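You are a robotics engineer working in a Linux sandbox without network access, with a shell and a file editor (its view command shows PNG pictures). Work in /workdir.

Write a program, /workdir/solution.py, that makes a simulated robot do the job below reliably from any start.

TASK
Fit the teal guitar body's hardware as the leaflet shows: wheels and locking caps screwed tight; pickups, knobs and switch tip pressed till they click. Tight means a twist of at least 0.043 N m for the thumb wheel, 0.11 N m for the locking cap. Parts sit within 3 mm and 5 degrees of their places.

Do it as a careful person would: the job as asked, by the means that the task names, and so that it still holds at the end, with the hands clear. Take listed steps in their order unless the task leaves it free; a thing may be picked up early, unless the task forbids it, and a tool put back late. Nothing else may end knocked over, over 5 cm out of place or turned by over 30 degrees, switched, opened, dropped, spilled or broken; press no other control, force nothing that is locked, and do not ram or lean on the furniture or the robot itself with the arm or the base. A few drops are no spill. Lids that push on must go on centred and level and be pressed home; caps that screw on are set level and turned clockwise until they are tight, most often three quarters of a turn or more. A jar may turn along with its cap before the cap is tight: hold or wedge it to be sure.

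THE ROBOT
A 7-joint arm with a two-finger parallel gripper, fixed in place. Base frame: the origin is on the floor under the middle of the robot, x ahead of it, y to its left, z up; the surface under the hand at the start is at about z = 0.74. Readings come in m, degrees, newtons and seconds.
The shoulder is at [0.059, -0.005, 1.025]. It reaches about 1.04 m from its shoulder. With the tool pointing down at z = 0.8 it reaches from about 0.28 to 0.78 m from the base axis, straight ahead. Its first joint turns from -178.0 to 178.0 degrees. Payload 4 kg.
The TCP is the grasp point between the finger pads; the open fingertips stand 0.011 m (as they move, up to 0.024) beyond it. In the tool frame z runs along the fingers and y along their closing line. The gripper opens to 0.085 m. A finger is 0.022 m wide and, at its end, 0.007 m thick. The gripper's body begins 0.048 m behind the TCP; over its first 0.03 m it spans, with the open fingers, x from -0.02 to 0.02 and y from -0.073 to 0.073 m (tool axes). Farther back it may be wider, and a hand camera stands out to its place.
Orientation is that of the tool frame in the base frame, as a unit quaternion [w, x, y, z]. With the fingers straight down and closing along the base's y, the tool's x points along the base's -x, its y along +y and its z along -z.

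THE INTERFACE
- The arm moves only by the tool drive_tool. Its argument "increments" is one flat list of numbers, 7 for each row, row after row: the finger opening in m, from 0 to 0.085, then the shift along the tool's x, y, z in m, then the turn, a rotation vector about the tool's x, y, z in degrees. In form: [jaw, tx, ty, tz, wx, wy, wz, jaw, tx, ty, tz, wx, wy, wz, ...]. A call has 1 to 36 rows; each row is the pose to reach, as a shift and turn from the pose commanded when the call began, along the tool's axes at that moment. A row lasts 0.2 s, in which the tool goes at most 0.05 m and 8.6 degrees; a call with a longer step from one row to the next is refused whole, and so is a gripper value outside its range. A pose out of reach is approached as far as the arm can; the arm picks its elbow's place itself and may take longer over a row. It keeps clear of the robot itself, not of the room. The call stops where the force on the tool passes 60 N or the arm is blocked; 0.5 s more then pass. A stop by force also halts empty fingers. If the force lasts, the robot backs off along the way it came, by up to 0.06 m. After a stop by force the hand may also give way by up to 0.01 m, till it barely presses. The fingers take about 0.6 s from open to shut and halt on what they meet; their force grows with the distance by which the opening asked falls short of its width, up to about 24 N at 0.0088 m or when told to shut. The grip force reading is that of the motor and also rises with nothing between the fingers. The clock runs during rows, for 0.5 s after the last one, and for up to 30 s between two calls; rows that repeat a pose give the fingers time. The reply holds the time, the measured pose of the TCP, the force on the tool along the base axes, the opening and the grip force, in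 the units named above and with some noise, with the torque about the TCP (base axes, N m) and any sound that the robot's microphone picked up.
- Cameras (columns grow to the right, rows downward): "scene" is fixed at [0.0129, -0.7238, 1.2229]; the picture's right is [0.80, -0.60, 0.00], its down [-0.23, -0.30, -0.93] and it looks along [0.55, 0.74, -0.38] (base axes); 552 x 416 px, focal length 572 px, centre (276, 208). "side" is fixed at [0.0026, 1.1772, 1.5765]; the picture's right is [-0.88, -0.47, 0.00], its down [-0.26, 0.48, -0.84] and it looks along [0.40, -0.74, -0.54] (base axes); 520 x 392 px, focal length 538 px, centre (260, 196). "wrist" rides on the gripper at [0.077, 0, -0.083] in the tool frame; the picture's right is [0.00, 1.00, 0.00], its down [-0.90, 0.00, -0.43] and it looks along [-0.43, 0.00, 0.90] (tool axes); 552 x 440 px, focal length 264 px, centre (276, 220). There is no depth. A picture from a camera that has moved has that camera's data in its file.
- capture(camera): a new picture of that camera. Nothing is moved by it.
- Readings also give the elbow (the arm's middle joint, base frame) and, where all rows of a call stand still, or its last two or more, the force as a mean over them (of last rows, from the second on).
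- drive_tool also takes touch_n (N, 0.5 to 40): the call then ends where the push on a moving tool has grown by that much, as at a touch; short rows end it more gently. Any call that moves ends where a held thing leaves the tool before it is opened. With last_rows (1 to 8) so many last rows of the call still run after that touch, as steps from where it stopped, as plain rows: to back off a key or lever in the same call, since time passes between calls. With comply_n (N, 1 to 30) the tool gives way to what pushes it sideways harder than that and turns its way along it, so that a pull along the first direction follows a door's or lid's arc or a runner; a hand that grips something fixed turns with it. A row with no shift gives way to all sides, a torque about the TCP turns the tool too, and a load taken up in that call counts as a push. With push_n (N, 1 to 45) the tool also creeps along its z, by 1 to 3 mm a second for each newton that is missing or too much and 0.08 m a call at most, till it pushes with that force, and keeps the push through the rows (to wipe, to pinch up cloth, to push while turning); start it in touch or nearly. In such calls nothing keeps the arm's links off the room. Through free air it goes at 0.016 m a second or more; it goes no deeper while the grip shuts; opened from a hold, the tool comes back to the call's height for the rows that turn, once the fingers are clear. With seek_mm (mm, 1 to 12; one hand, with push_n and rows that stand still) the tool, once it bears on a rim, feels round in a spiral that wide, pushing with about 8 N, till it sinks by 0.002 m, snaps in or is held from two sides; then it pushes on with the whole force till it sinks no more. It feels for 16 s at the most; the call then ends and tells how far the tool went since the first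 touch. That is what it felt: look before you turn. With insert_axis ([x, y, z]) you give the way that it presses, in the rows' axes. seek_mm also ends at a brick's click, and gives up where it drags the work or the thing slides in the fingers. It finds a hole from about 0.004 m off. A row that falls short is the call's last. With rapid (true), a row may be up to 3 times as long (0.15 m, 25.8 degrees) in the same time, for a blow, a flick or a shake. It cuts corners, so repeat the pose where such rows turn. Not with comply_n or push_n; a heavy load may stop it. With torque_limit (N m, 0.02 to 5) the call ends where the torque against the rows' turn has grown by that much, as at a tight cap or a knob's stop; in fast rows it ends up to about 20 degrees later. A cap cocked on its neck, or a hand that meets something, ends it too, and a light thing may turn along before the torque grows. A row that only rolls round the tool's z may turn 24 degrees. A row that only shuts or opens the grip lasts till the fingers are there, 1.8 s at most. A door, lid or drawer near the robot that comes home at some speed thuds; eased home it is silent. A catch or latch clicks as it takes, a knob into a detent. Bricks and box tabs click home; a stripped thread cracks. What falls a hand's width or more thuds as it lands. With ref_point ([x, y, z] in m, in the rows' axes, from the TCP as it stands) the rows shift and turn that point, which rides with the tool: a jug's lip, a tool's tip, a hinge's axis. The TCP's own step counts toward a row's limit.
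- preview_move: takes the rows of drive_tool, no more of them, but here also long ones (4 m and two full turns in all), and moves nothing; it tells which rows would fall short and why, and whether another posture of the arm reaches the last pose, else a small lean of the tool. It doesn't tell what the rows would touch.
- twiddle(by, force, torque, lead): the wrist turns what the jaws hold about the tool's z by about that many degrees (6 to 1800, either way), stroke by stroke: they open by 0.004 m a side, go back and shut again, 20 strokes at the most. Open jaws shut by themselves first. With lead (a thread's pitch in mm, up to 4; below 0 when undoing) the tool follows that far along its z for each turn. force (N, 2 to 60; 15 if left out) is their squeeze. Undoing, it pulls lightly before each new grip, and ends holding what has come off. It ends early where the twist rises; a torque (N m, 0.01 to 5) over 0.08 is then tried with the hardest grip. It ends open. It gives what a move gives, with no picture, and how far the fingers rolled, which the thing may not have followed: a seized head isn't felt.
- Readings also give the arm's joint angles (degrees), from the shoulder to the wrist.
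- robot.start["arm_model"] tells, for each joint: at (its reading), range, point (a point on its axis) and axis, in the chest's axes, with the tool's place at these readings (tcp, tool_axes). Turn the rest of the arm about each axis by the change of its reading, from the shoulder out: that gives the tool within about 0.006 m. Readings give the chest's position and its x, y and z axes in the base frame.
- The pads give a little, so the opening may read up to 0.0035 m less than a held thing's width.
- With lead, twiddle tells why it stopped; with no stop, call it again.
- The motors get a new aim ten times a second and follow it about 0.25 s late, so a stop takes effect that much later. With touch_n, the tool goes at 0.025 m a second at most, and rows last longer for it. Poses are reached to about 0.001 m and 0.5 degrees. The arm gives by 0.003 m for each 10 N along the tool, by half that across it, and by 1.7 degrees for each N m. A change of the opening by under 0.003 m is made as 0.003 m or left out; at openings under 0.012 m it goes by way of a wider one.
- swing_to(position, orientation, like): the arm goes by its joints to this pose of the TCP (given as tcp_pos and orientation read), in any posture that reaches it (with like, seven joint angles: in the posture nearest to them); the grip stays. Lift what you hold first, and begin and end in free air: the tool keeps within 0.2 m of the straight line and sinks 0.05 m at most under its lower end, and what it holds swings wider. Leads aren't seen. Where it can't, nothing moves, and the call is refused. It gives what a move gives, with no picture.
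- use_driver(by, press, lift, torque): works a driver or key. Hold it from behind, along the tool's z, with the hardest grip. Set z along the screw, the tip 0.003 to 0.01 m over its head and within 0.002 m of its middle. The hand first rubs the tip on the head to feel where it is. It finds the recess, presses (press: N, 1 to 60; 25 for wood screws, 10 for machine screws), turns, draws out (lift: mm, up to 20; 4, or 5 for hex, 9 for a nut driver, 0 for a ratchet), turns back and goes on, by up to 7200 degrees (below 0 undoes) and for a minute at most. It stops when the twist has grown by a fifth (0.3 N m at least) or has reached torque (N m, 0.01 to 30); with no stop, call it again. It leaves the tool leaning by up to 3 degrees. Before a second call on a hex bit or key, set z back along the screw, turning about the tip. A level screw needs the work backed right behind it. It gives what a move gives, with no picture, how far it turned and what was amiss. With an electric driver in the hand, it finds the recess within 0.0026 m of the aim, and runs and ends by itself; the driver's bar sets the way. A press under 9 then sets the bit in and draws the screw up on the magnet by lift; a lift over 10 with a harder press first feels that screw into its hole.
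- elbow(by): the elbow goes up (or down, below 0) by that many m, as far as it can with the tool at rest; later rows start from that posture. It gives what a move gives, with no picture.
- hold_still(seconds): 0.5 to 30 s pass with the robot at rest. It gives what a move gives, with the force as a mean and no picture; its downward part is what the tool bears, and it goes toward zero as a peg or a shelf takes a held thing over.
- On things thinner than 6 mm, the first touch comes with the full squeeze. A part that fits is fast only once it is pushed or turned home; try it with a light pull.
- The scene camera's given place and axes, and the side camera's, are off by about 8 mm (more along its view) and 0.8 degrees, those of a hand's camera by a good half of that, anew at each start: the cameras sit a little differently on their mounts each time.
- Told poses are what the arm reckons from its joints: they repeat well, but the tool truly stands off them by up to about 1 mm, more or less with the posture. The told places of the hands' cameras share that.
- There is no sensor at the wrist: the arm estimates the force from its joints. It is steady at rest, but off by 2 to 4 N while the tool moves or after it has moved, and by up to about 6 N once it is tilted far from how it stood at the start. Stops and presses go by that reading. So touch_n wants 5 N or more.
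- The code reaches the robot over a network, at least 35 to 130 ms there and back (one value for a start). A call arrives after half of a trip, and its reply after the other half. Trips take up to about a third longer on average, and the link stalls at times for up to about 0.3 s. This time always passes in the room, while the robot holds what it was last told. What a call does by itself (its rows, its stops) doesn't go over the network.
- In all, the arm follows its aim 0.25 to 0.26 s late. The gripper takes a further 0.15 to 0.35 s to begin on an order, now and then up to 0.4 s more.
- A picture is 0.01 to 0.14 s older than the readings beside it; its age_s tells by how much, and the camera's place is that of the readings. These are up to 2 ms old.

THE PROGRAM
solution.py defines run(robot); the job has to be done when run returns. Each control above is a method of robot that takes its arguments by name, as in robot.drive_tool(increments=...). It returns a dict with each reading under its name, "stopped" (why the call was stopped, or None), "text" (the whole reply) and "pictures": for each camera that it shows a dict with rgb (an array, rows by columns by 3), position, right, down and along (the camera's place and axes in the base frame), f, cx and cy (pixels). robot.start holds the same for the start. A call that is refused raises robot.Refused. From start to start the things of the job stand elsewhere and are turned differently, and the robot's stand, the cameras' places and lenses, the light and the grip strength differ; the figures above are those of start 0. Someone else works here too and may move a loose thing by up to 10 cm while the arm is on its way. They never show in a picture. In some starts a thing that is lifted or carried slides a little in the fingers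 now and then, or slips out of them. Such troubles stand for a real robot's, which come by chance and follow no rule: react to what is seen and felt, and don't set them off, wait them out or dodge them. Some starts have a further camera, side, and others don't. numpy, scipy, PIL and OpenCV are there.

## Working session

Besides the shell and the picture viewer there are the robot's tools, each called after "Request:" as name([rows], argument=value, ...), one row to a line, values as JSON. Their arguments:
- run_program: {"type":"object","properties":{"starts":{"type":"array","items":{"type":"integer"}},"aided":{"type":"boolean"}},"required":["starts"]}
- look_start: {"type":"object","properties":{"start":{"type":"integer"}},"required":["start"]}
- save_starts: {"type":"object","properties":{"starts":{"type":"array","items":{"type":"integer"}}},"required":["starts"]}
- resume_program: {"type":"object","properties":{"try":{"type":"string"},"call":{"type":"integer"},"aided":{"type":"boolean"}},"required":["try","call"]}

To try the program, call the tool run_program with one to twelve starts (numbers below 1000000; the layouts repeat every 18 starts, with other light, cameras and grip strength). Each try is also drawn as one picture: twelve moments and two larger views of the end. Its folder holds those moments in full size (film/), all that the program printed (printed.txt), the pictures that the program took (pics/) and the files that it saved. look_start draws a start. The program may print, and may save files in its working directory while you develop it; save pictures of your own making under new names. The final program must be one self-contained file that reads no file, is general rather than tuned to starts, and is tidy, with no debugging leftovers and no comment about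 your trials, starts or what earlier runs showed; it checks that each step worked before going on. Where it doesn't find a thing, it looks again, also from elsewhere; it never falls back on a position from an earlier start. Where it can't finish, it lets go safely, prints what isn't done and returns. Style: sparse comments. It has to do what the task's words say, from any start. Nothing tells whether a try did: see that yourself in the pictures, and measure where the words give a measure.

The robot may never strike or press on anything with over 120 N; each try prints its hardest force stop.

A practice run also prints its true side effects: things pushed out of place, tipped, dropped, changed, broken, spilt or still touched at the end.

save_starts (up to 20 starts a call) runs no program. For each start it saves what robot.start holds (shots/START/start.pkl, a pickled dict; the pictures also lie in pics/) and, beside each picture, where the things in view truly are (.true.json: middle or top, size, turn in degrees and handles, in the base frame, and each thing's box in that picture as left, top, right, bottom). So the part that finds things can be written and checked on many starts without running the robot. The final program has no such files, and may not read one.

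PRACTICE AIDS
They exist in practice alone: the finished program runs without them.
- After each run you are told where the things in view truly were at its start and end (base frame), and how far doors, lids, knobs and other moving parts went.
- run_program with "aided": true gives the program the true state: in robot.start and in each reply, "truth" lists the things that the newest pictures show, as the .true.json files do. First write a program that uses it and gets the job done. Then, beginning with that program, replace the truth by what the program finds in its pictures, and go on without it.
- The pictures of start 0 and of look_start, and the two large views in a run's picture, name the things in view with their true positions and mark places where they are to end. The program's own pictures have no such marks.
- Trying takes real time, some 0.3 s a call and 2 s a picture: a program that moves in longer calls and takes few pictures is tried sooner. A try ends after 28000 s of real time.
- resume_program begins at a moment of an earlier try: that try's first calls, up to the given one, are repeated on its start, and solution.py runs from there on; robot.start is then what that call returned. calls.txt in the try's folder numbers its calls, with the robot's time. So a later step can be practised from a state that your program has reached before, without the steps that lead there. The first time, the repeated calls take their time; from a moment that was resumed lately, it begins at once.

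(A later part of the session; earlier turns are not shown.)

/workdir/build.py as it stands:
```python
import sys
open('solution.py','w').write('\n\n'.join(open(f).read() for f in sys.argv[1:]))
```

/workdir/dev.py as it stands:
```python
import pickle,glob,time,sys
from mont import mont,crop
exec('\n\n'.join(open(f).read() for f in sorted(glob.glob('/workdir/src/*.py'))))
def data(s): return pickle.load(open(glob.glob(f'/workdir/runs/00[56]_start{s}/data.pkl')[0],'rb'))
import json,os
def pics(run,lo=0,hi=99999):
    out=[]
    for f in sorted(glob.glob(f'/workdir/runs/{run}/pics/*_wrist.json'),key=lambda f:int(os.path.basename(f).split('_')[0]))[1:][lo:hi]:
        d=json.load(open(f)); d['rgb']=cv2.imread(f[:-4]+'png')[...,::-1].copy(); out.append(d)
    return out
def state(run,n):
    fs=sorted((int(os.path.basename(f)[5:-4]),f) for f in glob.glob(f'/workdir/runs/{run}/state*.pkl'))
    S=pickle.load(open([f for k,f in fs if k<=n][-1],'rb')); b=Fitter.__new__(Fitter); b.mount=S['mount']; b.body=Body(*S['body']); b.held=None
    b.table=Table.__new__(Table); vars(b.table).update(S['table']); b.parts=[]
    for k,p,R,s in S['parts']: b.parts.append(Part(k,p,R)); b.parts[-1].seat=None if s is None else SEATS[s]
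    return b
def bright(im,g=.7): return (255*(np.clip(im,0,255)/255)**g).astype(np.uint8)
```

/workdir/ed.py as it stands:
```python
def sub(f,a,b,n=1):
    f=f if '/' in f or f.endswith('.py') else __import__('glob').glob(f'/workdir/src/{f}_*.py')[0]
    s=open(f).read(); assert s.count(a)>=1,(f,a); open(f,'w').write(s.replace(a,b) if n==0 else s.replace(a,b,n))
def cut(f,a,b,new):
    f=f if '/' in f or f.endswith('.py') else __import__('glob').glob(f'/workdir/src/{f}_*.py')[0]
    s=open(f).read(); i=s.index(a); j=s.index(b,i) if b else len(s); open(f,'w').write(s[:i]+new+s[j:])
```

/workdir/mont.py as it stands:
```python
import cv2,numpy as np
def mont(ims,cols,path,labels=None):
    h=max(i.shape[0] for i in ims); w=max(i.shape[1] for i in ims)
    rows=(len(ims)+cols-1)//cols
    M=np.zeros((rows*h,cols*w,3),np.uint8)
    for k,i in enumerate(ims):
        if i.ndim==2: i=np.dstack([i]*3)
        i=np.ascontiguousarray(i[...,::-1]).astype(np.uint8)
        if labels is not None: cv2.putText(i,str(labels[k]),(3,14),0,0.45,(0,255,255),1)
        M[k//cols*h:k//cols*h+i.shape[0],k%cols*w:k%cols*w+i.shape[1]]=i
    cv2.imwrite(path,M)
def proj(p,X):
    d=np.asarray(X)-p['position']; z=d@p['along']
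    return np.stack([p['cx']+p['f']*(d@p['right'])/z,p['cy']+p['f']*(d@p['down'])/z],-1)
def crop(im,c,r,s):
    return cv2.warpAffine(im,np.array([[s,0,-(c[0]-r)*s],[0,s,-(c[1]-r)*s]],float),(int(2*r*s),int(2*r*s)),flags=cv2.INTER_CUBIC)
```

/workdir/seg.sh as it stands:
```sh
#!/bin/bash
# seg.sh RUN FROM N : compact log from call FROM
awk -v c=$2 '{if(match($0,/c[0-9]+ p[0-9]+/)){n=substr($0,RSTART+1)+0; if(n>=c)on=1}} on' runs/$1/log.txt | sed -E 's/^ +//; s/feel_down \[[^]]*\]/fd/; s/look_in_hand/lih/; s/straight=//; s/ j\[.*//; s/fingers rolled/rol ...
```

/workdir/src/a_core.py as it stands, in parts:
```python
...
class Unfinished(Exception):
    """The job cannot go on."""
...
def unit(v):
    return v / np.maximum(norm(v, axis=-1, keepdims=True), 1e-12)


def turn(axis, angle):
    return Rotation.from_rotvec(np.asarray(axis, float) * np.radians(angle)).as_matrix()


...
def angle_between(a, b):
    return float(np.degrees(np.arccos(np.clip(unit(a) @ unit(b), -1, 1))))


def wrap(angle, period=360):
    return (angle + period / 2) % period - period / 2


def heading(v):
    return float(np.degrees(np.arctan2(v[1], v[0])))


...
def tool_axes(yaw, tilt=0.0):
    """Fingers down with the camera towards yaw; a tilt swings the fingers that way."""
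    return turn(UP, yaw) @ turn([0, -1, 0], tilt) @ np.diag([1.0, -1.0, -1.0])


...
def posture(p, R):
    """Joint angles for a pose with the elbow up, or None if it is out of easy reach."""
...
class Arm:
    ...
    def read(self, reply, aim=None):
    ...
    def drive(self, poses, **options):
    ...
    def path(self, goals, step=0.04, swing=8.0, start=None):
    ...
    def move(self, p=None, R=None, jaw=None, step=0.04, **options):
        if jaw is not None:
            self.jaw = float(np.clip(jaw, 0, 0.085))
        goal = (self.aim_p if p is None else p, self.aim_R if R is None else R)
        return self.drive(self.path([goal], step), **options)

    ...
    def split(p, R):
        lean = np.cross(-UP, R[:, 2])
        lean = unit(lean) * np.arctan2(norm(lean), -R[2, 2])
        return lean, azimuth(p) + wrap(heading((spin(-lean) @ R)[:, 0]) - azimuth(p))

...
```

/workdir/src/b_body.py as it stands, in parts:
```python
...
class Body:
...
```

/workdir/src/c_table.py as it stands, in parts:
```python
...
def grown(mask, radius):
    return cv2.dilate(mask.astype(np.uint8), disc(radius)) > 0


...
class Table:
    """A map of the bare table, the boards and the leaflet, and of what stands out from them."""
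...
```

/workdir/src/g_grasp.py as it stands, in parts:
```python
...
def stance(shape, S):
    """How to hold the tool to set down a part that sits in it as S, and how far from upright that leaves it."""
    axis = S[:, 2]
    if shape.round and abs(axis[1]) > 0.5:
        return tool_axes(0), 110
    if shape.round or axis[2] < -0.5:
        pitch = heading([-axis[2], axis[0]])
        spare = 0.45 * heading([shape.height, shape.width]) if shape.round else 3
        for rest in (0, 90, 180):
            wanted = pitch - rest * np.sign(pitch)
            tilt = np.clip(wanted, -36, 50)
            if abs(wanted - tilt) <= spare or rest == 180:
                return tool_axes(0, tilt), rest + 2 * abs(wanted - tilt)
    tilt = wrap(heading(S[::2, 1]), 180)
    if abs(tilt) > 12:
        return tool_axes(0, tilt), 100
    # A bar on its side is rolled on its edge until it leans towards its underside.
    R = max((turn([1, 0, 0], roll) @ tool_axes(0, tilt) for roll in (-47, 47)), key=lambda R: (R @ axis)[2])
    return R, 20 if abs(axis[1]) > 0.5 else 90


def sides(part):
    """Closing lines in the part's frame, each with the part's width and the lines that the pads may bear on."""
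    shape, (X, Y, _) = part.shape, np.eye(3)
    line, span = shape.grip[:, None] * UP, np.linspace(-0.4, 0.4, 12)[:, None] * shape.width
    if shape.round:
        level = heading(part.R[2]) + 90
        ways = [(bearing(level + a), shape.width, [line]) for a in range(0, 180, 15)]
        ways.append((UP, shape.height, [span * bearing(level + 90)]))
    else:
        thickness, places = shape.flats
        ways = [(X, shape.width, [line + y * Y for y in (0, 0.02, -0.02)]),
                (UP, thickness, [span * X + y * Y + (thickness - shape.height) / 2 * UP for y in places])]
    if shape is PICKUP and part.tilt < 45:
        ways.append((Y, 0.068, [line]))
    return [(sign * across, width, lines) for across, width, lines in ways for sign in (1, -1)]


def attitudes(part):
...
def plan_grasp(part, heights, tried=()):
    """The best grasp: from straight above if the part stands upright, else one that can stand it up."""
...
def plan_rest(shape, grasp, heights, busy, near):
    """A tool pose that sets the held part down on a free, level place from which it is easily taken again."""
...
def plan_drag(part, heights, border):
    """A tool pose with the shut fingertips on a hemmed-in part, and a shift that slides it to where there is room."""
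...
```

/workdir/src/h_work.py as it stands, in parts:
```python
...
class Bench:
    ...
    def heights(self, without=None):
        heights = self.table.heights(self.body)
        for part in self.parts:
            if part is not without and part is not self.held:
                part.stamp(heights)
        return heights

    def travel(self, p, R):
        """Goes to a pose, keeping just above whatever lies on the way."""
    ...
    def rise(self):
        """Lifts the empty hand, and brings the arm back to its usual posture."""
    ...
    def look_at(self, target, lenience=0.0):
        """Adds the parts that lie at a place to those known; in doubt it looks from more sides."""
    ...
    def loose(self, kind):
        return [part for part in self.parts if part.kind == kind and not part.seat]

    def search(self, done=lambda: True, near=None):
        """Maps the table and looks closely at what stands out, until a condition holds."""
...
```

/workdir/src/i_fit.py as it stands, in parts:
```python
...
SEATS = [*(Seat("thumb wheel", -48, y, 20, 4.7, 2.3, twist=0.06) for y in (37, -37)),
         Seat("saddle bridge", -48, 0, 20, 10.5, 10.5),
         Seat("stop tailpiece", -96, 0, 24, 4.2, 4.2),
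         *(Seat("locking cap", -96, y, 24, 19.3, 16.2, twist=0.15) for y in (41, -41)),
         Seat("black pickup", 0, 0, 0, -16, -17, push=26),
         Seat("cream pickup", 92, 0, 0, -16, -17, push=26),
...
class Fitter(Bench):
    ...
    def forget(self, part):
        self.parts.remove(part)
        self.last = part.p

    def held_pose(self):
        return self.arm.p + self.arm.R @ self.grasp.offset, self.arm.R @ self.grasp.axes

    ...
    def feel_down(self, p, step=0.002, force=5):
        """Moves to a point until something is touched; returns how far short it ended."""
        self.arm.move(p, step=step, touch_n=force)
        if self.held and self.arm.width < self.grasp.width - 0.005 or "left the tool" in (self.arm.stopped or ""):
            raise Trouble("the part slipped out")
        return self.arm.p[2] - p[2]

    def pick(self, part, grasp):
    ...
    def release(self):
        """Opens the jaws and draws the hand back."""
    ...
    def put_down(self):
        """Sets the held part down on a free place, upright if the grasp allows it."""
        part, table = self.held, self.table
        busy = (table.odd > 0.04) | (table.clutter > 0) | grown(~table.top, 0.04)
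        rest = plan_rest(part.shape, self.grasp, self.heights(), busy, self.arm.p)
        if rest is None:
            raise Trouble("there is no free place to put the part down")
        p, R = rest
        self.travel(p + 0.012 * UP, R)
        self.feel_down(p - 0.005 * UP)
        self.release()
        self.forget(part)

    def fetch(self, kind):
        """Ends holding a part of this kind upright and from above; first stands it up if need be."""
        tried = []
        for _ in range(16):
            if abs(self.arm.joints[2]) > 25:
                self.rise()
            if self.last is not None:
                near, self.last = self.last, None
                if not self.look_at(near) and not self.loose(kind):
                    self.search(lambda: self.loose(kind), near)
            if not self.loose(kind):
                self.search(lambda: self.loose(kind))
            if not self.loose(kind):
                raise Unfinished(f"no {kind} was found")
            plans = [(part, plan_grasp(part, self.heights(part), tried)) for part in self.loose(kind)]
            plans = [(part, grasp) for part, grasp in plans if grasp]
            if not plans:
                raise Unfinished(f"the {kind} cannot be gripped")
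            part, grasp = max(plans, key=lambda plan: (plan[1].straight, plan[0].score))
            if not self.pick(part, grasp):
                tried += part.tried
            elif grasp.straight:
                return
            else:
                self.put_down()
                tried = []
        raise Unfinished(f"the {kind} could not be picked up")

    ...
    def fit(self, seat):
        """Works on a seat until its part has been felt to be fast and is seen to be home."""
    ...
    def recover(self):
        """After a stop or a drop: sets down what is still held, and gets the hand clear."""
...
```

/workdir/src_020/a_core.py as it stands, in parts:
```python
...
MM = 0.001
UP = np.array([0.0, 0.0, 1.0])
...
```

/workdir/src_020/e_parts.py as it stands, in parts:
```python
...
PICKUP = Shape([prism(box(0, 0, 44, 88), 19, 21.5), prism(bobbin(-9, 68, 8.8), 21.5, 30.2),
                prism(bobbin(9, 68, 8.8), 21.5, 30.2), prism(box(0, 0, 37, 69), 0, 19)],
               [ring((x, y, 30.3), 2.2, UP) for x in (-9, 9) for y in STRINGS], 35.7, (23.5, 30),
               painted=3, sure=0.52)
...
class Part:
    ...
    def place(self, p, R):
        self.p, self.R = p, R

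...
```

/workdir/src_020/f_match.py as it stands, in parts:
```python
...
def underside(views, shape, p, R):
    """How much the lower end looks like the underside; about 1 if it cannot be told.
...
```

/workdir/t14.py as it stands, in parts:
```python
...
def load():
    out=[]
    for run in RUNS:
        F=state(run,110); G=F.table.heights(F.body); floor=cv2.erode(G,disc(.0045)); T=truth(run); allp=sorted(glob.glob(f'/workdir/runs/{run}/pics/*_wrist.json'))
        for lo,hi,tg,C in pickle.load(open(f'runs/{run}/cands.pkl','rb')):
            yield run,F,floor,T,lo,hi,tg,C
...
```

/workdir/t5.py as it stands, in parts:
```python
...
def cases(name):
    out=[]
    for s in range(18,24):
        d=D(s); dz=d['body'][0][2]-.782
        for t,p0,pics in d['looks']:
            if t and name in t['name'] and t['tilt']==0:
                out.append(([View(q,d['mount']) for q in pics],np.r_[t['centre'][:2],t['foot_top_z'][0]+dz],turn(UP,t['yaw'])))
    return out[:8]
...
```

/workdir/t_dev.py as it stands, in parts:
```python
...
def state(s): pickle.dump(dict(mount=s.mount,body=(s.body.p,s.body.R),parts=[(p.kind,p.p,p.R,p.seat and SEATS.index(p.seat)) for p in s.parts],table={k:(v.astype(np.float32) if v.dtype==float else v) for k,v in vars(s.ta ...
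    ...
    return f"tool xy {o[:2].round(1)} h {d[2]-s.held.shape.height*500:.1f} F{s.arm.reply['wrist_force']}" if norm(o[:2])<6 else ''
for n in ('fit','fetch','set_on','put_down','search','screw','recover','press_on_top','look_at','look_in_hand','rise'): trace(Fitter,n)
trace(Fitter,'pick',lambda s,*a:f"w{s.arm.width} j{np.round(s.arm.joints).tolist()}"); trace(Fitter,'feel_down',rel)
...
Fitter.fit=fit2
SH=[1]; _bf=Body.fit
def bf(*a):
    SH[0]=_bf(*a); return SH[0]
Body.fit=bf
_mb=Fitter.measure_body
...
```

View /workdir/v/a.png

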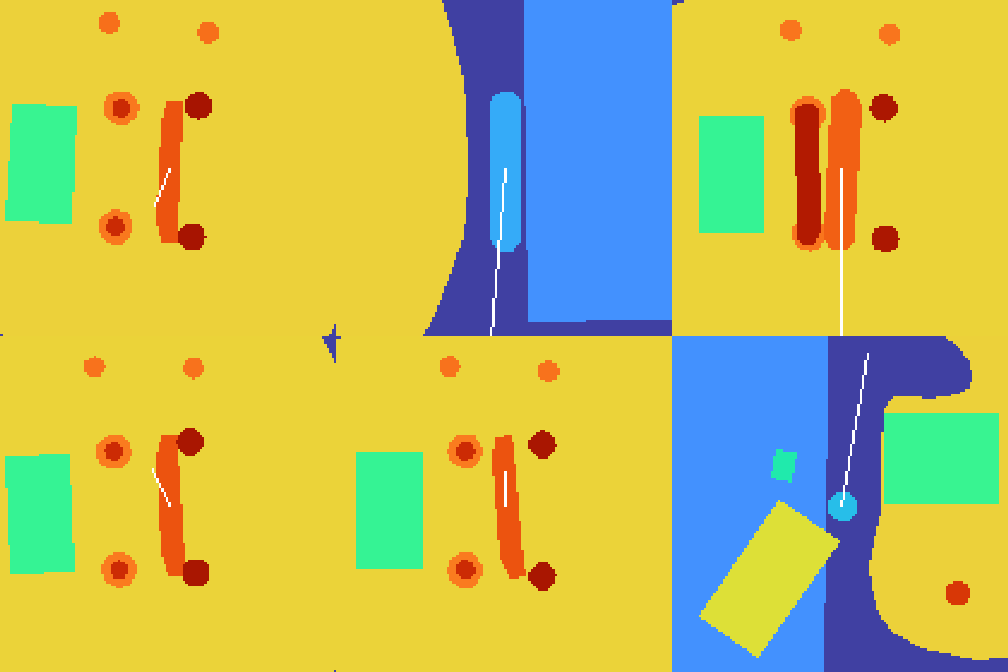

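```bash
cd /workdir; export OMP_NUM_THREADS=1 OPENBLAS_NUM_THREADS=1
python3 - <<'E'
from ed import *
sub('i','''    def fetch(self, kind):''','''    def drag(self, part):
        """Slides a part out of a tight place under the shut fingertips; False if there is no way."""
        arm, plan = self.arm, plan_drag(part, self.heights(part), grown(~self.table.top, 0.03))
        if plan is None:
            return False
        p, R, shift = plan
        arm.jaw = 0.0
        self.travel(p + 0.012 * UP, R)
        if self.feel_down(p - 0.005 * UP) > MM:
            arm.drive(arm.path([(arm.p + shift, R)], 0.004), push_n=8)
            part.place(part.p + (arm.p - p) * (1, 1, 0), part.R)
        self.forget(part)
        arm.move(arm.p + 0.03 * UP)
        return True

    def fetch(self, kind):''')
cut('i','            plans = [(part, grasp) for part, grasp in plans if grasp]','                tried += part.tried','''            part, grasp = max(plans, key=lambda plan: (plan[1].straight if plan[1] else -1, plan[0].score))
            if (not grasp or len(tried) > 2) and self.drag(part):
                tried = []
            elif not grasp:
                raise Unfinished(f"the {kind} cannot be gripped")
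            elif not self.pick(part, grasp):
''')
sub('i','grown(~table.top, 0.04)','grown(~table.top, 0.06)')
sub('t_dev.py',"'look_in_hand','rise')","'look_in_hand','rise','drag')")
E
cat > t_res.py <<'E'
# ---- practice harness: go on from a saved state
import glob,os
CASES=eval(open('/workdir/cases.txt').read())
def _run(robot):
    def when(c): return float([l.split()[1] for l in open(f'/workdir/runs/{c[0]}/calls.txt') if l.split()[0]==str(c[1])][0])
    name,call,seats,last=min(CASES,key=lambda c:abs(when(c)-robot.start['time']))
    fs=sorted((int(os.path.basename(f)[5:-4]),f) for f in glob.glob(f'/workdir/runs/{name}/state*.pkl'))
    S=pickle.load(open([f for k,f in fs if k<=call][-1],'rb')); b=Fitter(robot); b.mount=S['mount']; b.body=Body(*S['body']); b.measured=True
    b.table=Table.__new__(Table); vars(b.table).update(S['table'])
    for k,p,R,s in S['parts']:
        if s is not None or k!=SEATS[seats[0]].kind: b.parts.append(Part(k,p,R)); b.parts[-1].seat=None if s is None else SEATS[s]
    b.last=np.array(last); b.arm.jaw=b.arm.width
    try:
        for s in seats: b.fit(SEATS[s])
    except Unfinished as e: print(e)
    b.rise()
E
cat > cases.txt <<'E'
[('020_start204',582,[2],(.4763,.0304,.789)),('020_start204',731,[3],(.4805,.1917,.747)),('020_start205',569,[3],(.5101,.1248,.787)),('020_start210',787,[4],(.6735,-.1955,.751))]
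E
python3 build.py src/*.py t_dev.py t_res.py; python3 -c "import solution"; ./seg.sh 020_start210 690 12
```

```text
c692 p199 height_on [locking cap -96,41] -> 0.0159 (0.7854 [-0.1,0.1,-0.3] 1.7082)
c704 p203 fit [locking cap -96,-41]
c706 p203 pick <locking cap [0.6502,-0.3951,0.7468] T0 s0.76> G(True tilt0 yaw-33 jaw0.032 off[0,0,20.1]) -> True w0.0176
c712 p204 set_on [locking cap -96,-41]
c712 p204 lih  -> (V -0.0002 0.8679) 
DROP locking cap [ 0.677 -0.17   0.817] 13 33
TRUTH locking cap [0.674,-0.194,0.747] T 0 body [225,31,-35]
c718 p205 look_at [0.6767,-0.1699,0.789] -> () 
c730 p209 search _ [0.6767,-0.1699,0.789]
c730 p209 MAP '[0.6435,0.0314,0.782]',[-4,-2,1.3,0.9,-3.7,-2.4])
c787 p227 look_at [0.6735,-0.1955,0.751] -> (<locking cap [0.6728,-0.1947,0.7471] T0 s0.73>) 
fetch RAISED Unfinished the locking cap cannot be gripped 
```

Request:
resume_program(try="020_start204", call=582)

```text
start 204: the program ran to its end; ended at 1156 s after 88 calls; force stops 0; side effects: guitar bridge is still touched; picture: runs/021_start204/film.png
truly, at the start (base frame, m): guitar body middle [0.472, -0.019, 0.773], turned -93.0 degrees; saddle bridge middle [0.568, 0.395, 0.746], turned -77.0 degrees; stop tailpiece middle [0.373, -0.291, 0.755], turned -90.0 degrees; thumb wheel middle [0.357, 0.28, 0.753], turned 54.0 degrees; locking cap middle [0.458, -0.333, 0.756], turned -178.0 degrees; thumb wheel middle [0.429, 0.278, 0.753], turned -101.0 degrees; locking cap middle [0.27, -0.282, 0.747], turned -18.0 degrees; guitar pickup middle [0.436, -0.443, 0.755], turned 101.0 degrees; guitar pickup middle [0.644, 0.299, 0.755], turned 32.0 degrees; volume knob middle [0.304, -0.443, 0.747], turned -49.0 degrees; volume knob middle [0.56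, -0.328, 0.756], turned 106.0 degrees; tone knob middle [0.42, 0.363, 0.756], turned -30.0 degrees; tone knob middle [0.36, 0.372, 0.753], turned 88.0 degrees; switch tip middle [0.454, -0.277, 0.755], turned 83.0 degrees; beige hardware board middle [0.443, 0.295, 0.744], turned -90.0 degrees
truly, at the end (base frame, m): guitar body middle [0.472, -0.019, 0.773], turned -93.0 degrees; saddle bridge middle [0.475, 0.03, 0.821], turned -93.0 degrees; stop tailpiece middle [0.373, -0.291, 0.755], turned -90.0 degrees; thumb wheel middle [0.439, 0.033, 0.788], turned 19.0 degrees; locking cap middle [0.458, -0.333, 0.756], turned -178.0 degrees; thumb wheel middle [0.513, 0.029, 0.788], turned 167.0 degrees; locking cap middle [0.27, -0.282, 0.747], turned -18.0 degrees; guitar pickup middle [0.436, -0.443, 0.755], turned 101.0 degrees; guitar pickup middle [0.644, 0.299, 0.755], turned 32.0 degrees; volume knob middle [0.304, -0.443, 0.747], turned -49.0 degrees; volume knob middle [0.56, -0.328, 0.756], turned 106.0 degrees; tone knob middle [0.42, 0.363, 0.756], turned -30.0 degrees; tone knob middle [0.36, 0.372, 0.753], turned 89.0 degrees; switch tip middle [0.454, -0.277, 0.755], turned 83.0 degrees; beige hardware board middle [0.443, 0.295, 0.744], turned -90.0 degrees; guitar leaflet middle [0.82, -0.117, 0.873], turned -103.0 degrees
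1592, in set_on
    if not self.measure_body([view], (6, 3, 2, 2)):
           ~~~~~~~~~~~~~~~~~^^^^^^^^^^^^^^^^^^^^^^
  File "solution.py", line 1803, in mb
    if not ok or norm(s.body.p-p)>.0015 or SH[0]<.6: log('      body',ok,round(SH[0],2),((s.body.p-p)*1e3).round(1))
                                           ^^^^^^^^
TypeError: '<' not supported between instances of 'NoneType' and 'float'
```

```bash
cd /workdir; sed -i 's/_bf=Body.fit/_bf=Body.align/; s/^Body.fit=bf/Body.align=bf/; s/SH\[0\]<.6/SH[0]<.72/' t_dev.py; python3 build.py src/*.py t_dev.py t_res.py; ./seg.sh 021_start204 0 24
```

```text
c0 p0 fit [saddle bridge -48,0]
c0 p0 look_at [0.4763,0.0304,0.789] -> (<saddle bridge [0.4783,0.0626,0.7891] T94 s0.68>) 
c25 p8 fd -> 0.0045 
! drive_tool 8 [0.5001,0.056,0.8196] 0.0 [-2.5,0.2,9.4] []
c24 p8 drag <saddle bridge [0.4783,0.0626,0.7891] T94 s0.68> -> True 
c30 p8 look_at [0.5001,0.056,0.7891] -> (<saddle bridge [0.4997,0.0561,0.789] T91 s0.70>) 
c54 p16 pick <saddle bridge [0.4997,0.0561,0.789] T91 s0.70> G(False tilt1 yaw-2 jaw0.023 off[-43,1.9,26.2]) -> True w0.0094
c60 p17 put_down 
c61 p17 fd -> 0.0052 
c65 p17 look_at [0.4926,0.2885,0.7589] -> (<saddle bridge [0.4906,0.2921,0.7555] T0 s0.84>) 
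c77 p21 pick <saddle bridge [0.4906,0.2921,0.7555] T0 s0.84> G(True tilt0 yaw20 jaw0.028 off[0,0,19.9]) -> True w0.014
c83 p22 set_on [saddle bridge -48,0]
c83 p22 lih  -> (V -0.0000 0.6449) 
c86 p23 lih  -> (V 0.0000 0.7070) 
set_on RAISED TypeError '<' not supported between instances of 'NoneType' and 'float' Traceback (most recent call last):
File "solution.py",line 1773,in f
try: out=g(self,*a,**k)
~^^^^^^^^^^^^^
File "solution.py",line 1592,in set_on
if not self.measure_body([view],(6,3,2,2)):
~~~~~~~~~~~~~~~~~^^^^^^^^^^^^^^^^^^^^^^
File "solution.py",line 1803,in mb
if not ok or norm(s.body.p-p)>.0015 or SH[0]<.6: log('      body',ok,round(SH[0],2),((s.body.p-p)*1e3).round(1))
^^^^^^^^
```

Request:
resume_program(try="020_start204", call=731)

```text
start 204: the program ran to its end; ended at 1370 s after 83 calls; force stops 0; side effects: none; picture: runs/022_start204/film.png
truly, at the start (base frame, m): guitar body middle [0.472, -0.019, 0.773], turned -93.0 degrees; saddle bridge middle [0.568, 0.395, 0.746], turned -77.0 degrees; stop tailpiece middle [0.373, -0.291, 0.755], turned -90.0 degrees; thumb wheel middle [0.357, 0.28, 0.753], turned 54.0 degrees; locking cap middle [0.458, -0.333, 0.756], turned -178.0 degrees; thumb wheel middle [0.429, 0.278, 0.753], turned -101.0 degrees; locking cap middle [0.27, -0.282, 0.747], turned -18.0 degrees; guitar pickup middle [0.436, -0.443, 0.755], turned 101.0 degrees; guitar pickup middle [0.644, 0.299, 0.755], turned 32.0 degrees; volume knob middle [0.304, -0.443, 0.747], turned -49.0 degrees; volume knob middle [0.56, -0.328, 0.756], turned 106.0 degrees; tone knob middle [0.42, 0.363, 0.756], turned -30.0 degrees; tone knob middle [0.36, 0.372, 0.753], turned 88.0 degrees; switch tip middle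 [0.454, -0.277, 0.755], turned 83.0 degrees; beige hardware board middle [0.443, 0.295, 0.744], turned -90.0 degrees
truly, at the end (base frame, m): guitar body middle [0.472, -0.02, 0.773], turned -93.0 degrees; saddle bridge middle [0.479, 0.061, 0.789], turned 87.0 degrees; stop tailpiece middle [0.478, 0.078, 0.792], turned -93.0 degrees; thumb wheel middle [0.439, 0.032, 0.788], turned 20.0 degrees; locking cap middle [0.458, -0.333, 0.756], turned -178.0 degrees; thumb wheel middle [0.513, 0.028, 0.788], turned 167.0 degrees; locking cap middle [0.27, -0.282, 0.747], turned -18.0 degrees; guitar pickup middle [0.436, -0.443, 0.755], turned 101.0 degrees; guitar pickup middle [0.644, 0.299, 0.755], turned 32.0 degrees; volume knob middle [0.304, -0.443, 0.747], turned -49.0 degrees; volume knob middle [0.56, -0.328, 0.756], turned 106.0 degrees; tone knob middle [0.42, 0.363, 0.756], turned -30.0 degrees; tone knob middle [0.36, 0.372, 0.753], turned 89.0 degrees; switch tip middle [0.454, -0.277, 0.755], turned 83.0 degrees; brown hardware board middle [0.443, -0.325, 0.744], turned -90.0 degrees; beige hardware board middle [0.443, 0.295, 0.744], turned -90.0 degrees
the stop tailpiece cannot be gripped
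```

Request:
resume_program(try="020_start205", call=569)

```text
start 205: the program ran to its end; ended at 1946 s after 645 calls; force stops 0; side effects: none; picture: runs/023_start205/film.png
truly, at the start (base frame, m): guitar body middle [0.511, 0.051, 0.773], turned -90.0 degrees; saddle bridge middle [0.685, 0.339, 0.746], turned 28.0 degrees; stop tailpiece middle [0.423, -0.241, 0.755], turned -90.0 degrees; thumb wheel middle [0.404, 0.333, 0.753], turned 64.0 degrees; locking cap middle [0.533, -0.315, 0.756], turned -90.0 degrees; thumb wheel middle [0.47, 0.365, 0.753], turned -119.0 degrees; locking cap middle [0.354, -0.4, 0.747], turned -132.0 degrees; guitar pickup middle [0.672, -0.322, 0.755], turned 177.0 degrees; guitar pickup middle [0.566, 0.483, 0.755], turned 128.0 degrees; volume knob middle [0.322, -0.244, 0.747], turned -93.0 degrees; volume knob middle [0.319, 0.064, 0.747], turned 43.0 degrees; tone knob middle [0.407, 0.445, 0.747], turned 62.0 degrees; tone knob middle [0.406, 0.391, 0.756], turned 11.0 degrees; switch tip middle [0.484, -0.285, 0.755], turned -5.0 degrees; brown hardware board middle [0.493, -0.275, 0.744], turned -90.0 degrees
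truly, at the end (base frame, m): guitar body middle [0.511, 0.051, 0.773], turned -90.0 degrees; saddle bridge middle [0.512, 0.102, 0.799], turned -90.0 degrees; stop tailpiece middle [0.537, 0.342, 0.755], turned 110.0 degrees; thumb wheel middle [0.549, 0.102, 0.788], turned 30.0 degrees; locking cap middle [0.533, -0.315, 0.756], turned -90.0 degrees; thumb wheel middle [0.475, 0.101, 0.788], turned -146.0 degrees; locking cap middle [0.354, -0.4, 0.747], turned -132.0 degrees; guitar pickup middle [0.672, -0.322, 0.755], turned 177.0 degrees; guitar pickup middle [0.566, 0.483, 0.755], turned 128.0 degrees; volume knob middle [0.322, -0.244, 0.747], turned -93.0 degrees; volume knob middle [0.319, 0.064, 0.747], turned 43.0 degrees; tone knob middle [0.407, 0.445, 0.747], turned 62.0 degrees; tone knob middle [0.406, 0.391, 0.756], turned 11.0 degrees; switch tip middle [0.484, -0.285, 0.755], turned -5.0 degrees; beige hardware board middle [0.493, 0.345, 0.744], turned -90.0 degrees
the stop tailpiece could not be picked up
```

Request:
resume_program(try="020_start210", call=787)

```text
start 210: the program ran to its end; ended at 2350 s after 810 calls; force stops 0; side effects: none; picture: runs/024_start210/film.png
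truly, at the start (base frame, m): guitar body middle [0.643, 0.03, 0.773], turned -90.0 degrees; saddle bridge middle [0.573, 0.274, 0.754], turned -72.0 degrees; stop tailpiece middle [0.573, -0.241, 0.755], turned -90.0 degrees; thumb wheel middle [0.572, 0.332, 0.753], turned 118.0 degrees; locking cap middle [0.683, -0.315, 0.756], turned -90.0 degrees; thumb wheel middle [0.654, 0.33, 0.753], turned 76.0 degrees; locking cap middle [0.651, -0.395, 0.747], turned 84.0 degrees; guitar pickup middle [0.719, -0.24, 0.764], turned 56.0 degrees; guitar pickup middle [0.718, 0.5, 0.755], turned 131.0 degrees; volume knob middle [0.513, -0.368, 0.747], turned -24.0 degrees; volume knob middle [0.595, -0.418, 0.747], turned 8.0 degrees; tone knob middle [0.616, 0.425, 0.752], turned -36.0 degrees; tone knob middle [0.564, 0.474, 0.747], turned -9.0 degrees; switch tip middle [0.648, -0.231, 0.755], turned -11.0 degrees; brown hardware board middle [0.643, -0.275, 0.744], turned -90.0 degrees; green mini plug middle [0.744, -0.382, 0.754], turned -90.0 degrees
truly, at the end (base frame, m): guitar body middle [0.643, 0.03, 0.773], turned -90.0 degrees; saddle bridge middle [0.644, 0.102, 0.789], turned 92.0 degrees; stop tailpiece middle [0.646, 0.128, 0.792], turned -90.0 degrees; thumb wheel middle [0.682, 0.08, 0.788], turned 28.0 degrees; locking cap middle [0.687, 0.128, 0.805], turned -72.0 degrees; thumb wheel middle [0.608, 0.08, 0.788], turned 58.0 degrees; locking cap middle [0.628, 0.325, 0.756], turned -1.0 degrees; guitar pickup middle [0.719, -0.24, 0.764], turned 56.0 degrees; guitar pickup middle [0.718, 0.5, 0.755], turned 131.0 degrees; volume knob middle [0.513, -0.368, 0.747], turned -24.0 degrees; volume knob middle [0.595, -0.418, 0.747], turned 8.0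 degrees; tone knob middle [0.616, 0.425, 0.752], turned -35.0 degrees; tone knob middle [0.564, 0.474, 0.747], turned -9.0 degrees; switch tip middle [0.648, -0.231, 0.755], turned -11.0 degrees; beige hardware board middle [0.642, 0.345, 0.744], turned -94.0 degrees
the locking cap would not go on
```

```bash
cd /workdir; for r in $(ls runs | grep -E '^02[2-4]'); do echo == $r; ./seg.sh $r 0 32; done
```

```text
== 022_start204
c0 p0 fit [stop tailpiece -96,0]
c0 p0 look_at [0.4805,0.1917,0.747] -> () 
c12 p4 search _ [0.4805,0.1917,0.747]
c12 p4 MAP '[0.4732,-0.0175,0.782]',[-3.4,-0.7,5.8,-6.5,4.9,-7.4])
c69 p22 look_at [0.4845,0.0865,0.787] -> (<stop tailpiece [0.4775,0.0778,0.7924] T0 s0.70>) 
c81 p26 drag <stop tailpiece [0.4775,0.0778,0.7924] T0 s0.70> -> False 
fetch RAISED Unfinished the stop tailpiece cannot be gripped 
fit RAISED Unfinished the stop tailpiece cannot be gripped 
END 83 26 1369.6 58
== 023_start205
c0 p0 fit [stop tailpiece -96,0]
c0 p0 look_at [0.5101,0.1248,0.787] -> () 
c24 p8 search _ [0.5101,0.1248,0.787]
c24 p8 MAP '[0.5131,0.0549,0.7816]',[-2.1,-3.9,4.6,-3.2,5.7,-4.1])
c81 p26 look_at [0.4965,0.1315,0.787] -> () 
c105 p34 look_at [0.4665,0.1255,0.787] -> (<stop tailpiece [0.5101,0.1249,0.788] T180 s0.57>) 
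c130 p42 fd -> 0.0073 
! drive_tool 8 [0.5703,0.1302,0.8195] 0.0 [-2.4,-2.6,7.2] []
c129 p42 drag <stop tailpiece [0.5101,0.1249,0.788] T180 s0.57> -> True 
c133 p42 look_at [0.5703,0.1302,0.788] -> (<stop tailpiece [0.5684,0.1303,0.7883] T179 s0.58>) 
c157 p50 pick <stop tailpiece [0.5684,0.1303,0.7883] T179 s0.58> G(False tilt20 yaw-2 jaw0.032 off[-10.9,-0,25.6]) -> True w0.0179
c163 p51 put_down 
c164 p51 fd -> 0.0056 
c167 p51 look_at [0.5363,0.3434,0.7556] -> (<stop tailpiece [0.5365,0.345,0.756] T178 s0.63>) 
c191 p59 pick <stop tailpiece [0.5365,0.345,0.756] T178 s0.63> G(False tilt20 yaw20 jaw0.032 off[7.9,0,18.8]) -> True w0.0179
c197 p60 put_down 
c198 p60 fd -> 0.0064 
c201 p60 look_at [0.5371,0.343,0.7563] -> (<stop tailpiece [0.5364,0.3444,0.7557] T179 s0.63>) 
c225 p68 pick <stop tailpiece [0.5364,0.3444,0.7557] T179 s0.63> G(False tilt20 yaw20 jaw0.032 off[7.9,-0,18.8]) -> True w0.0179
c231 p69 put_down 
c232 p69 fd -> 0.0057 
c235 p69 look_at [0.5373,0.3432,0.7556] -> (<stop tailpiece [0.5368,0.3443,0.7556] T180 s0.64>) 
c259 p77 pick <stop tailpiece [0.5368,0.3443,0.7556] T180 s0.64> G(False tilt20 yaw21 jaw0.032 off[7.9,0,18.8]) -> True w0.0179
c265 p78 put_down 
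c266 p78 fd -> 0.0057 
c269 p78 look_at [0.5373,0.3429,0.7556] -> (<stop tailpiece [0.5358,0.3442,0.7556] T179 s0.64>) 
c293 p86 pick <stop tailpiece [0.5358,0.3442,0.7556] T179 s0.64> G(False tilt20 yaw20 jaw0.032 off[7.9,-0,18.8]) -> True w0.0179
c299 p87 put_down 
c300 p87 fd -> 0.0055 
c303 p87 look_at [0.5374,0.3434,0.7554] -> (<stop tailpiece [0.5366,0.3446,0.756] T180 s0.64>) 
c327 p95 pick <stop tailpiece [0.5366,0.3446,0.756] T180 s0.64> G(False tilt20 yaw20 jaw0.032 off[7.9,-0,18.8]) -> True w0.0179
c333 p96 put_down 
== 024_start210
c0 p0 fit [locking cap -96,41]
c0 p0 look_at [0.6735,-0.1955,0.751] -> (<locking cap [0.6727,-0.1947,0.747] T0 s0.75>) 
c13 p4 fd -> 0.0042 
! drive_tool 8 [0.5828,-0.1798,0.7771] 0.0 [5.5,1.4,7.9] []
c12 p4 drag <locking cap [0.6727,-0.1947,0.747] T0 s0.75> -> True 
c16 p4 look_at [0.5828,-0.1798,0.747] -> (<locking cap [0.5797,-0.1787,0.747] T0 s0.83>) 
c28 p8 pick <locking cap [0.5797,-0.1787,0.747] T0 s0.83> G(True tilt0 yaw67 jaw0.032 off[0,0,20.1]) -> True w0.0179
c34 p9 set_on [locking cap -96,41]
c34 p9 lih  -> (V 0.0002 0.8383) 
c37 p10 lih  -> (V -0.0001 0.9009) 
c40 p11 fd -> 0.0128 tool xy [-0.4  0. ] h 29.1 F[0.6,1.6,-0.5]
c43 p11 fd -> 0.0123 tool xy [ 1. -0.] h 28.6 F[0,2.7,-0.2]
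c46 p11 fd -> 0.0124 tool xy [ 0.3 -0.7] h 28.7 F[0.3,2.2,-0.6]
c49 p11 fd -> 0.0120 tool xy [-0.3 -0.8] h 28.3 F[-0.1,0.1,-0.3]
c52 p11 fd -> 0.0121 tool xy [ 1.6 -0.1] h 28.4 F[-1,1,-0.7]
c55 p11 fd -> 0.0119 tool xy [ 0.9 -1.3] h 28.2 F[-1,1.7,0.2]
c58 p11 fd -> 0.0116 tool xy [ 1.6 -1.9] h 27.9 F[-0.3,2.2,0.9]
c61 p11 fd -> 0.0116 tool xy [ 1.1 -1.1] h 27.9 F[1.7,2.7,0.3]
c64 p11 fd -> 0.0117 tool xy [ 0.8 -2.2] h 28.0 F[1.6,2.7,0.2]
c67 p11 fd -> 0.0115 tool xy [ 2.6 -1.5] h 27.8 F[1,2.6,0.6]
c70 p11 fd -> 0.0114 tool xy [ 1.1 -1.4] h 27.7 F[0.7,2.8,0.6]
c73 p11 fd -> 0.0113 tool xy [ 1.2 -1.4] h 27.6 F[1.2,2.8,-1]
c76 p11 fd -> 0.0114 tool xy [ 2.5 -1.1] h 27.7 F[0.6,2.8,-0.2]
c79 p11 fd -> 0.0112 tool xy [ 2.  -1.9] h 27.5 F[-0.1,1.9,-0.3]
c82 p11 fd -> 0.0112 tool xy [ 2.1 -1.5] h 27.5 F[-1.4,0.7,-0.3]
c85 p11 fd -> 0.0111 tool xy [ 2.1 -2.8] h 27.4 F[-0.6,1.3,0.1]
c88 p11 fd -> 0.0111 tool xy [ 2.4 -2.5] h 27.4 F[-0.1,0.6,-0.6]
c91 p11 fd -> 0.0110 tool xy [ 2.  -1.6] h 27.3 F[-0.4,2.1,-0.4]
c94 p11 fd -> 0.0109 tool xy [ 2.5 -2.8] h 27.2 F[-0.5,2.8,-0.8]
c97 p11 fd -> 0.0111 tool xy [ 2.7 -2.7] h 27.4 F[0.5,1.9,-1.3]
c100 p11 fd -> 0.0110 tool xy [ 2.8 -2.6] h 27.3 F[0.9,2.3,-0.7]
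c103 p11 fd -> 0.0110 tool xy [ 2.8 -2.6] h 27.3 F[1,1,-0.1]
```

```bash
cd /workdir; export OMP_NUM_THREADS=1 OPENBLAS_NUM_THREADS=1
python3 - <<'E'
from ed import *
cut('g','    tilt = wrap(heading(S[::2, 1]), 180)','def sides(part)','''    tilt, overturned = wrap(heading(S[::2, 1]), 180), axis[2] > 0.5
    if overturned and tilt > 40:
        # A bar on its back is turned end over end.
        return tool_axes(0, -55), 30
    if abs(tilt) > 12 or overturned:
        return tool_axes(0, tilt), 180 if overturned else 100
    # A bar on its side is rolled on its edge until it leans towards its underside.
    return max((turn([1, 0, 0], roll) @ tool_axes(0, tilt) for roll in (-47, 47)), key=lambda R: (R @ axis)[2]), 20


''')
sub('g','''        ways.append((Y, 0.068, [line]))
''','''        ways.append((Y, 0.068, [line]))
    if shape is PICKUP and part.tilt > 135:
        ways = [(X, 0.037, [line - 0.02 * UP])]
''')
sub('i','''        self.feel_down(p - 0.005 * UP)
        self.release()
''','''        self.feel_down(p - 0.005 * UP)
        part.place(*self.held_pose())
        if not part.shape.round and abs(part.R[2, 1]) > 0.9:
            self.lay_over(part)
        self.release()
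''')
sub('i','''    def drag(self, part):''','''    def lay_over(self, part):
        """Leans a held bar that stands on its end towards its underside; it turns between the pads."""
        arm, corners = self.arm, part.corners()
        lever = arm.p + 0.018 * arm.R[:, 2] - corners[corners[:, 2].argmin()]
        hinge = unit(np.cross(part.R[:, 2], UP))
        arm.drive([(arm.p + turn(hinge, a) @ lever - lever - MM * UP, arm.R) for a in range(3, 34, 3)], touch_n=25)

    def drag(self, part):''')
sub('t_dev.py',"'rise','drag')","'rise','drag','lay_over')")
E
cat > t51.py <<'E'
from dev import *
F=state('020_start205',569)
for kind,z in (('stop tailpiece',.755),('black pickup',.764),('saddle bridge',.7555)):
  for yaw in (0,50,90):
    F.parts=[]; part=Part(kind,np.array([.536,.344,z]),turn(UP,yaw)@turn([0,1,0],180)); H=F.heights(); t=time.time()
    g=plan_grasp(part,H); T,left=stance(part.shape,g.axes); busy=(F.table.clutter>0)|grown(~F.table.top,.06)
    r=plan_rest(part.shape,g,H,busy,part.p)
    print(kind,yaw,round(angle_between(g.R[:,2],-UP)),round(heading(g.R[:,0])),(g.offset*1e3).round(1),left,r and (r[0].round(3),round(heading(r[1][:,0])),(r[1]@g.axes)[2].round(2),np.round(posture(*r))),round(time.time()-t,1))
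E
python3 t51.py
```

```text
stop tailpiece 0 43 90 [-7.8  0.  20.9] 30 (array([0.526, 0.362, 0.805]), 120, array([-0.  , -0.99,  0.14]), array([60., 74.,  0., 47., 45., 93., 48.])) 0.2
stop tailpiece 50 43 -40 [-7.8 -0.  20.9] 30 (array([0.526, 0.362, 0.805]), 120, array([0.  , 0.99, 0.14]), array([60., 74.,  0., 47., 45., 93., 48.])) 0.2
stop tailpiece 90 43 -25 [-7.8  0.  20.9] 30 (array([0.526, 0.362, 0.805]), 120, array([-0.  ,  0.99,  0.14]), array([60., 74.,  0., 47., 45., 93., 48.])) 0.3
black pickup 0 43 90 [-5.7  0.  23.6] 30 (array([0.526, 0.363, 0.801]), 120, array([-0.  , -0.99,  0.14]), array([60., 74.,  0., 47., 45., 93., 48.])) 0.2
black pickup 50 43 -40 [-5.7  0.  23.6] 30 (array([0.526, 0.363, 0.801]), 120, array([0.  , 0.99, 0.14]), array([60., 74.,  0., 47., 45., 93., 48.])) 0.2
black pickup 90 43 -25 [-5.7  0.  23.6] 30 (array([0.526, 0.363, 0.801]), 120, array([-0.  ,  0.99,  0.14]), array([60., 74.,  0., 47., 45., 93., 48.])) 0.2
saddle bridge 0 43 90 [-4.7  0.  22. ] 30 (array([0.527, 0.361, 0.802]), 120, array([-0.  , -0.99,  0.14]), array([60., 74.,  0., 47., 45., 93., 48.])) 0.3
saddle bridge 50 43 -40 [-4.7  0.  22. ] 30 (array([0.527, 0.361, 0.802]), 120, array([0.  , 0.99, 0.14]), array([60., 74.,  0., 47., 45., 93., 48.])) 0.3
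saddle bridge 90 43 -25 [-4.7  0.  22. ] 30 (array([0.527, 0.361, 0.802]), 120, array([-0.  ,  0.99,  0.14]), array([60., 74.,  0., 47., 45., 93., 48.])) 0.3
```

```bash
cd /workdir; export OMP_NUM_THREADS=1 OPENBLAS_NUM_THREADS=1
python3 - <<'E'
from ed import *
sub('g','return tool_axes(0, -55), 30','return tool_axes(0, -55), 20 + 4 * abs(50 - tilt)')
E
python3 t51.py | head -3
cat > t_flip.py <<'E'
# ---- practice harness: turns bars on their backs, then lets the program fit them
def _run(robot):
    b=Fitter(robot); kinds=('stop tailpiece','black pickup','cream pickup')
    b.search(lambda: all(b.loose(k) for k in kinds))
    for s in (3,6,7):
        try:
            kind=SEATS[s].kind; b.fetch(kind); b.put_down(); b.look_at(b.last); part=b.loose(kind)[0]
            part.R=part.R*(-1,1,-1); g=plan_grasp(part,b.heights(part)); b.doubted=part.p
            if b.pick(part,g): b.put_down()
            n=robot.n; old=Fitter.pick
            def pick(self,*a):
                if robot.n>n+260: raise Unfinished('too long')
                return old(self,*a)
            Fitter.pick=pick
            try: b.fit(SEATS[s])
            finally: Fitter.pick=old
        except (Unfinished,Trouble,IndexError) as e: print(kind,e); b.recover()
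    b.rise()
E
python3 build.py src/*.py t_dev.py t_flip.py
```

```text
stop tailpiece 0 50 90 [-20.6   0.    5.6] 20.0 (array([0.529, 0.357, 0.785]), 120, array([ 0.  , -0.97,  0.26]), array([59., 75.,  0., 48., 46., 91., 47.])) 0.3
stop tailpiece 50 50 -40 [-7.8 -0.  20.9] 20.0 (array([0.526, 0.362, 0.804]), 120, array([-0.  ,  0.97,  0.26]), array([60., 74.,  0., 47., 45., 93., 48.])) 0.3
stop tailpiece 90 50 -25 [-7.8  0.  20.9] 20.0 (array([0.526, 0.362, 0.804]), 120, array([-0.  ,  0.97,  0.26]), array([60., 74.,  0., 47., 45., 93., 48.])) 0.3
```

Request:
run_program(starts=[205,206])

```text
start 205: the program ran to its end; ended at 557 s after 356 calls; force stops 0; side effects: none; picture: runs/025_start205/film.png
truly, at the start (base frame, m): guitar body middle [0.511, 0.051, 0.773], turned -90.0 degrees; saddle bridge middle [0.685, 0.339, 0.746], turned 28.0 degrees; stop tailpiece middle [0.423, -0.241, 0.755], turned -90.0 degrees; thumb wheel middle [0.404, 0.333, 0.753], turned 64.0 degrees; locking cap middle [0.533, -0.315, 0.756], turned -90.0 degrees; thumb wheel middle [0.47, 0.365, 0.753], turned -119.0 degrees; locking cap middle [0.354, -0.4, 0.747], turned -132.0 degrees; guitar pickup middle [0.672, -0.322, 0.755], turned 177.0 degrees; guitar pickup middle [0.566, 0.483, 0.755], turned 128.0 degrees; volume knob middle [0.322, -0.244, 0.747], turned -93.0 degrees; volume knob middle [0.319, 0.064, 0.747], turned 43.0 degrees; tone knob middle [0.407, 0.445, 0.747], turned 62.0 degrees; tone knob middle [0.406, 0.391, 0.756], turned 11.0 degrees; switch tip middle [0.484, -0.285, 0.755], turned -5.0 degrees; brown hardware board middle [0.493, -0.275, 0.744], turned -90.0 degrees
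truly, at the end (base frame, m): guitar body middle [0.511, 0.051, 0.773], turned -90.0 degrees; saddle bridge middle [0.685, 0.339, 0.746], turned 28.0 degrees; stop tailpiece middle [0.513, 0.149, 0.792], turned 90.0 degrees; thumb wheel middle [0.404, 0.333, 0.753], turned 64.0 degrees; locking cap middle [0.533, -0.315, 0.756], turned -90.0 degrees; thumb wheel middle [0.47, 0.365, 0.753], turned -119.0 degrees; locking cap middle [0.354, -0.4, 0.747], turned -132.0 degrees; guitar pickup middle [0.672, -0.322, 0.755], turned 177.0 degrees; guitar pickup middle [0.566, 0.483, 0.755], turned 128.0 degrees; volume knob middle [0.322, -0.244, 0.747], turned -93.0 degrees; volume knob middle [0.319, 0.064, 0.747], turned 43.0 degrees; tone knob middle [0.407, 0.445, 0.747], turned 62.0 degrees; tone knob middle [0.406, 0.391, 0.756], turned 11.0 degrees; switch tip middle [0.484, -0.285, 0.755], turned -5.0 degrees; guitar leaflet middle [0.847, 0.089, 0.873], turned -89.0 degrees; beige hardware board middle [0.493, 0.345, 0.744], turned -90.0 degrees
^^^^^^
  File "solution.py", line 1787, in f
    try: out=g(self,*a,**k)
             ~^^^^^^^^^^^^^
  File "solution.py", line 1669, in height_on
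    if not self.measure_body(views, (5, 3, 2), hidden=[Part(seat.kind, *seat.pose(self.body))]):
           ~~~~~~~~~~~~~~~~~^^^^^^^^^^^^^^^^^^^^^^^^^^^^^^^^^^^^^^^^^^^^^^^^^^^^^^^^^^^^^^^^^^^
TypeError: mb() got an unexpected keyword argument 'hidden'

start 206: the program ran to its end; ended at 522 s after 335 calls; force stops 0; side effects: none; picture: runs/025_start206/film.png
truly, at the start (base frame, m): guitar body middle [0.551, 0.029, 0.773], turned -92.0 degrees; saddle bridge middle [0.541, 0.495, 0.746], turned 25.0 degrees; stop tailpiece middle [0.446, -0.278, 0.755], turned 136.0 degrees; thumb wheel middle [0.383, 0.359, 0.744], turned -73.0 degrees; locking cap middle [0.535, -0.238, 0.756], turned 79.0 degrees; thumb wheel middle [0.568, 0.361, 0.753], turned -148.0 degrees; locking cap middle [0.36, -0.362, 0.747], turned 125.0 degrees; guitar pickup middle [0.75, -0.249, 0.755], turned 86.0 degrees; guitar pickup middle [0.735, 0.457, 0.755], turned 143.0 degrees; volume knob middle [0.637, -0.242, 0.756], turned 17.0 degrees; volume knob middle [0.546, -0.408, 0.747], turned 41.0 degrees; tone knob middle [0.452, 0.464, 0.747], turned 145.0 degrees; tone knob middle [0.466, 0.411, 0.756], turned -179.0 degrees; switch tip middle [0.519, -0.302, 0.755], turned 34.0 degrees; beige hardware board middle [0.565, 0.344, 0.744], turned -92.0 degrees
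truly, at the end (base frame, m): guitar body middle [0.551, 0.029, 0.773], turned -92.0 degrees; saddle bridge middle [0.541, 0.495, 0.746], turned 25.0 degrees; stop tailpiece middle [0.557, 0.127, 0.792], turned 88.0 degrees; thumb wheel middle [0.383, 0.359, 0.744], turned -73.0 degrees; locking cap middle [0.535, -0.238, 0.756], turned 79.0 degrees; thumb wheel middle [0.568, 0.361, 0.753], turned -148.0 degrees; locking cap middle [0.36, -0.362, 0.747], turned 125.0 degrees; guitar pickup middle [0.75, -0.249, 0.755], turned 86.0 degrees; guitar pickup middle [0.735, 0.457, 0.755], turned 143.0 degrees; volume knob middle [0.637, -0.242, 0.756], turned 17.0 degrees; volume knob middle [0.55, -0.411, 0.747], turned 38.0 degrees; tone knob middle [0.452, 0.464, 0.747], turned 145.0 degrees; tone knob middle [0.466, 0.411, 0.756], turned -179.0 degrees; switch tip middle [0.519, -0.302, 0.755], turned 34.0 degrees; guitar leaflet middle [0.896, 0.042, 0.873], turned -96.0 degrees; beige hardware board middle [0.565, 0.344, 0.744], turned -92.0 degrees
^^^^^^
  File "solution.py", line 1787, in f
    try: out=g(self,*a,**k)
             ~^^^^^^^^^^^^^
  File "solution.py", line 1669, in height_on
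    if not self.measure_body(views, (5, 3, 2), hidden=[Part(seat.kind, *seat.pose(self.body))]):
           ~~~~~~~~~~~~~~~~~^^^^^^^^^^^^^^^^^^^^^^^^^^^^^^^^^^^^^^^^^^^^^^^^^^^^^^^^^^^^^^^^^^^
TypeError: mb() got an unexpected keyword argument 'hidden'
```

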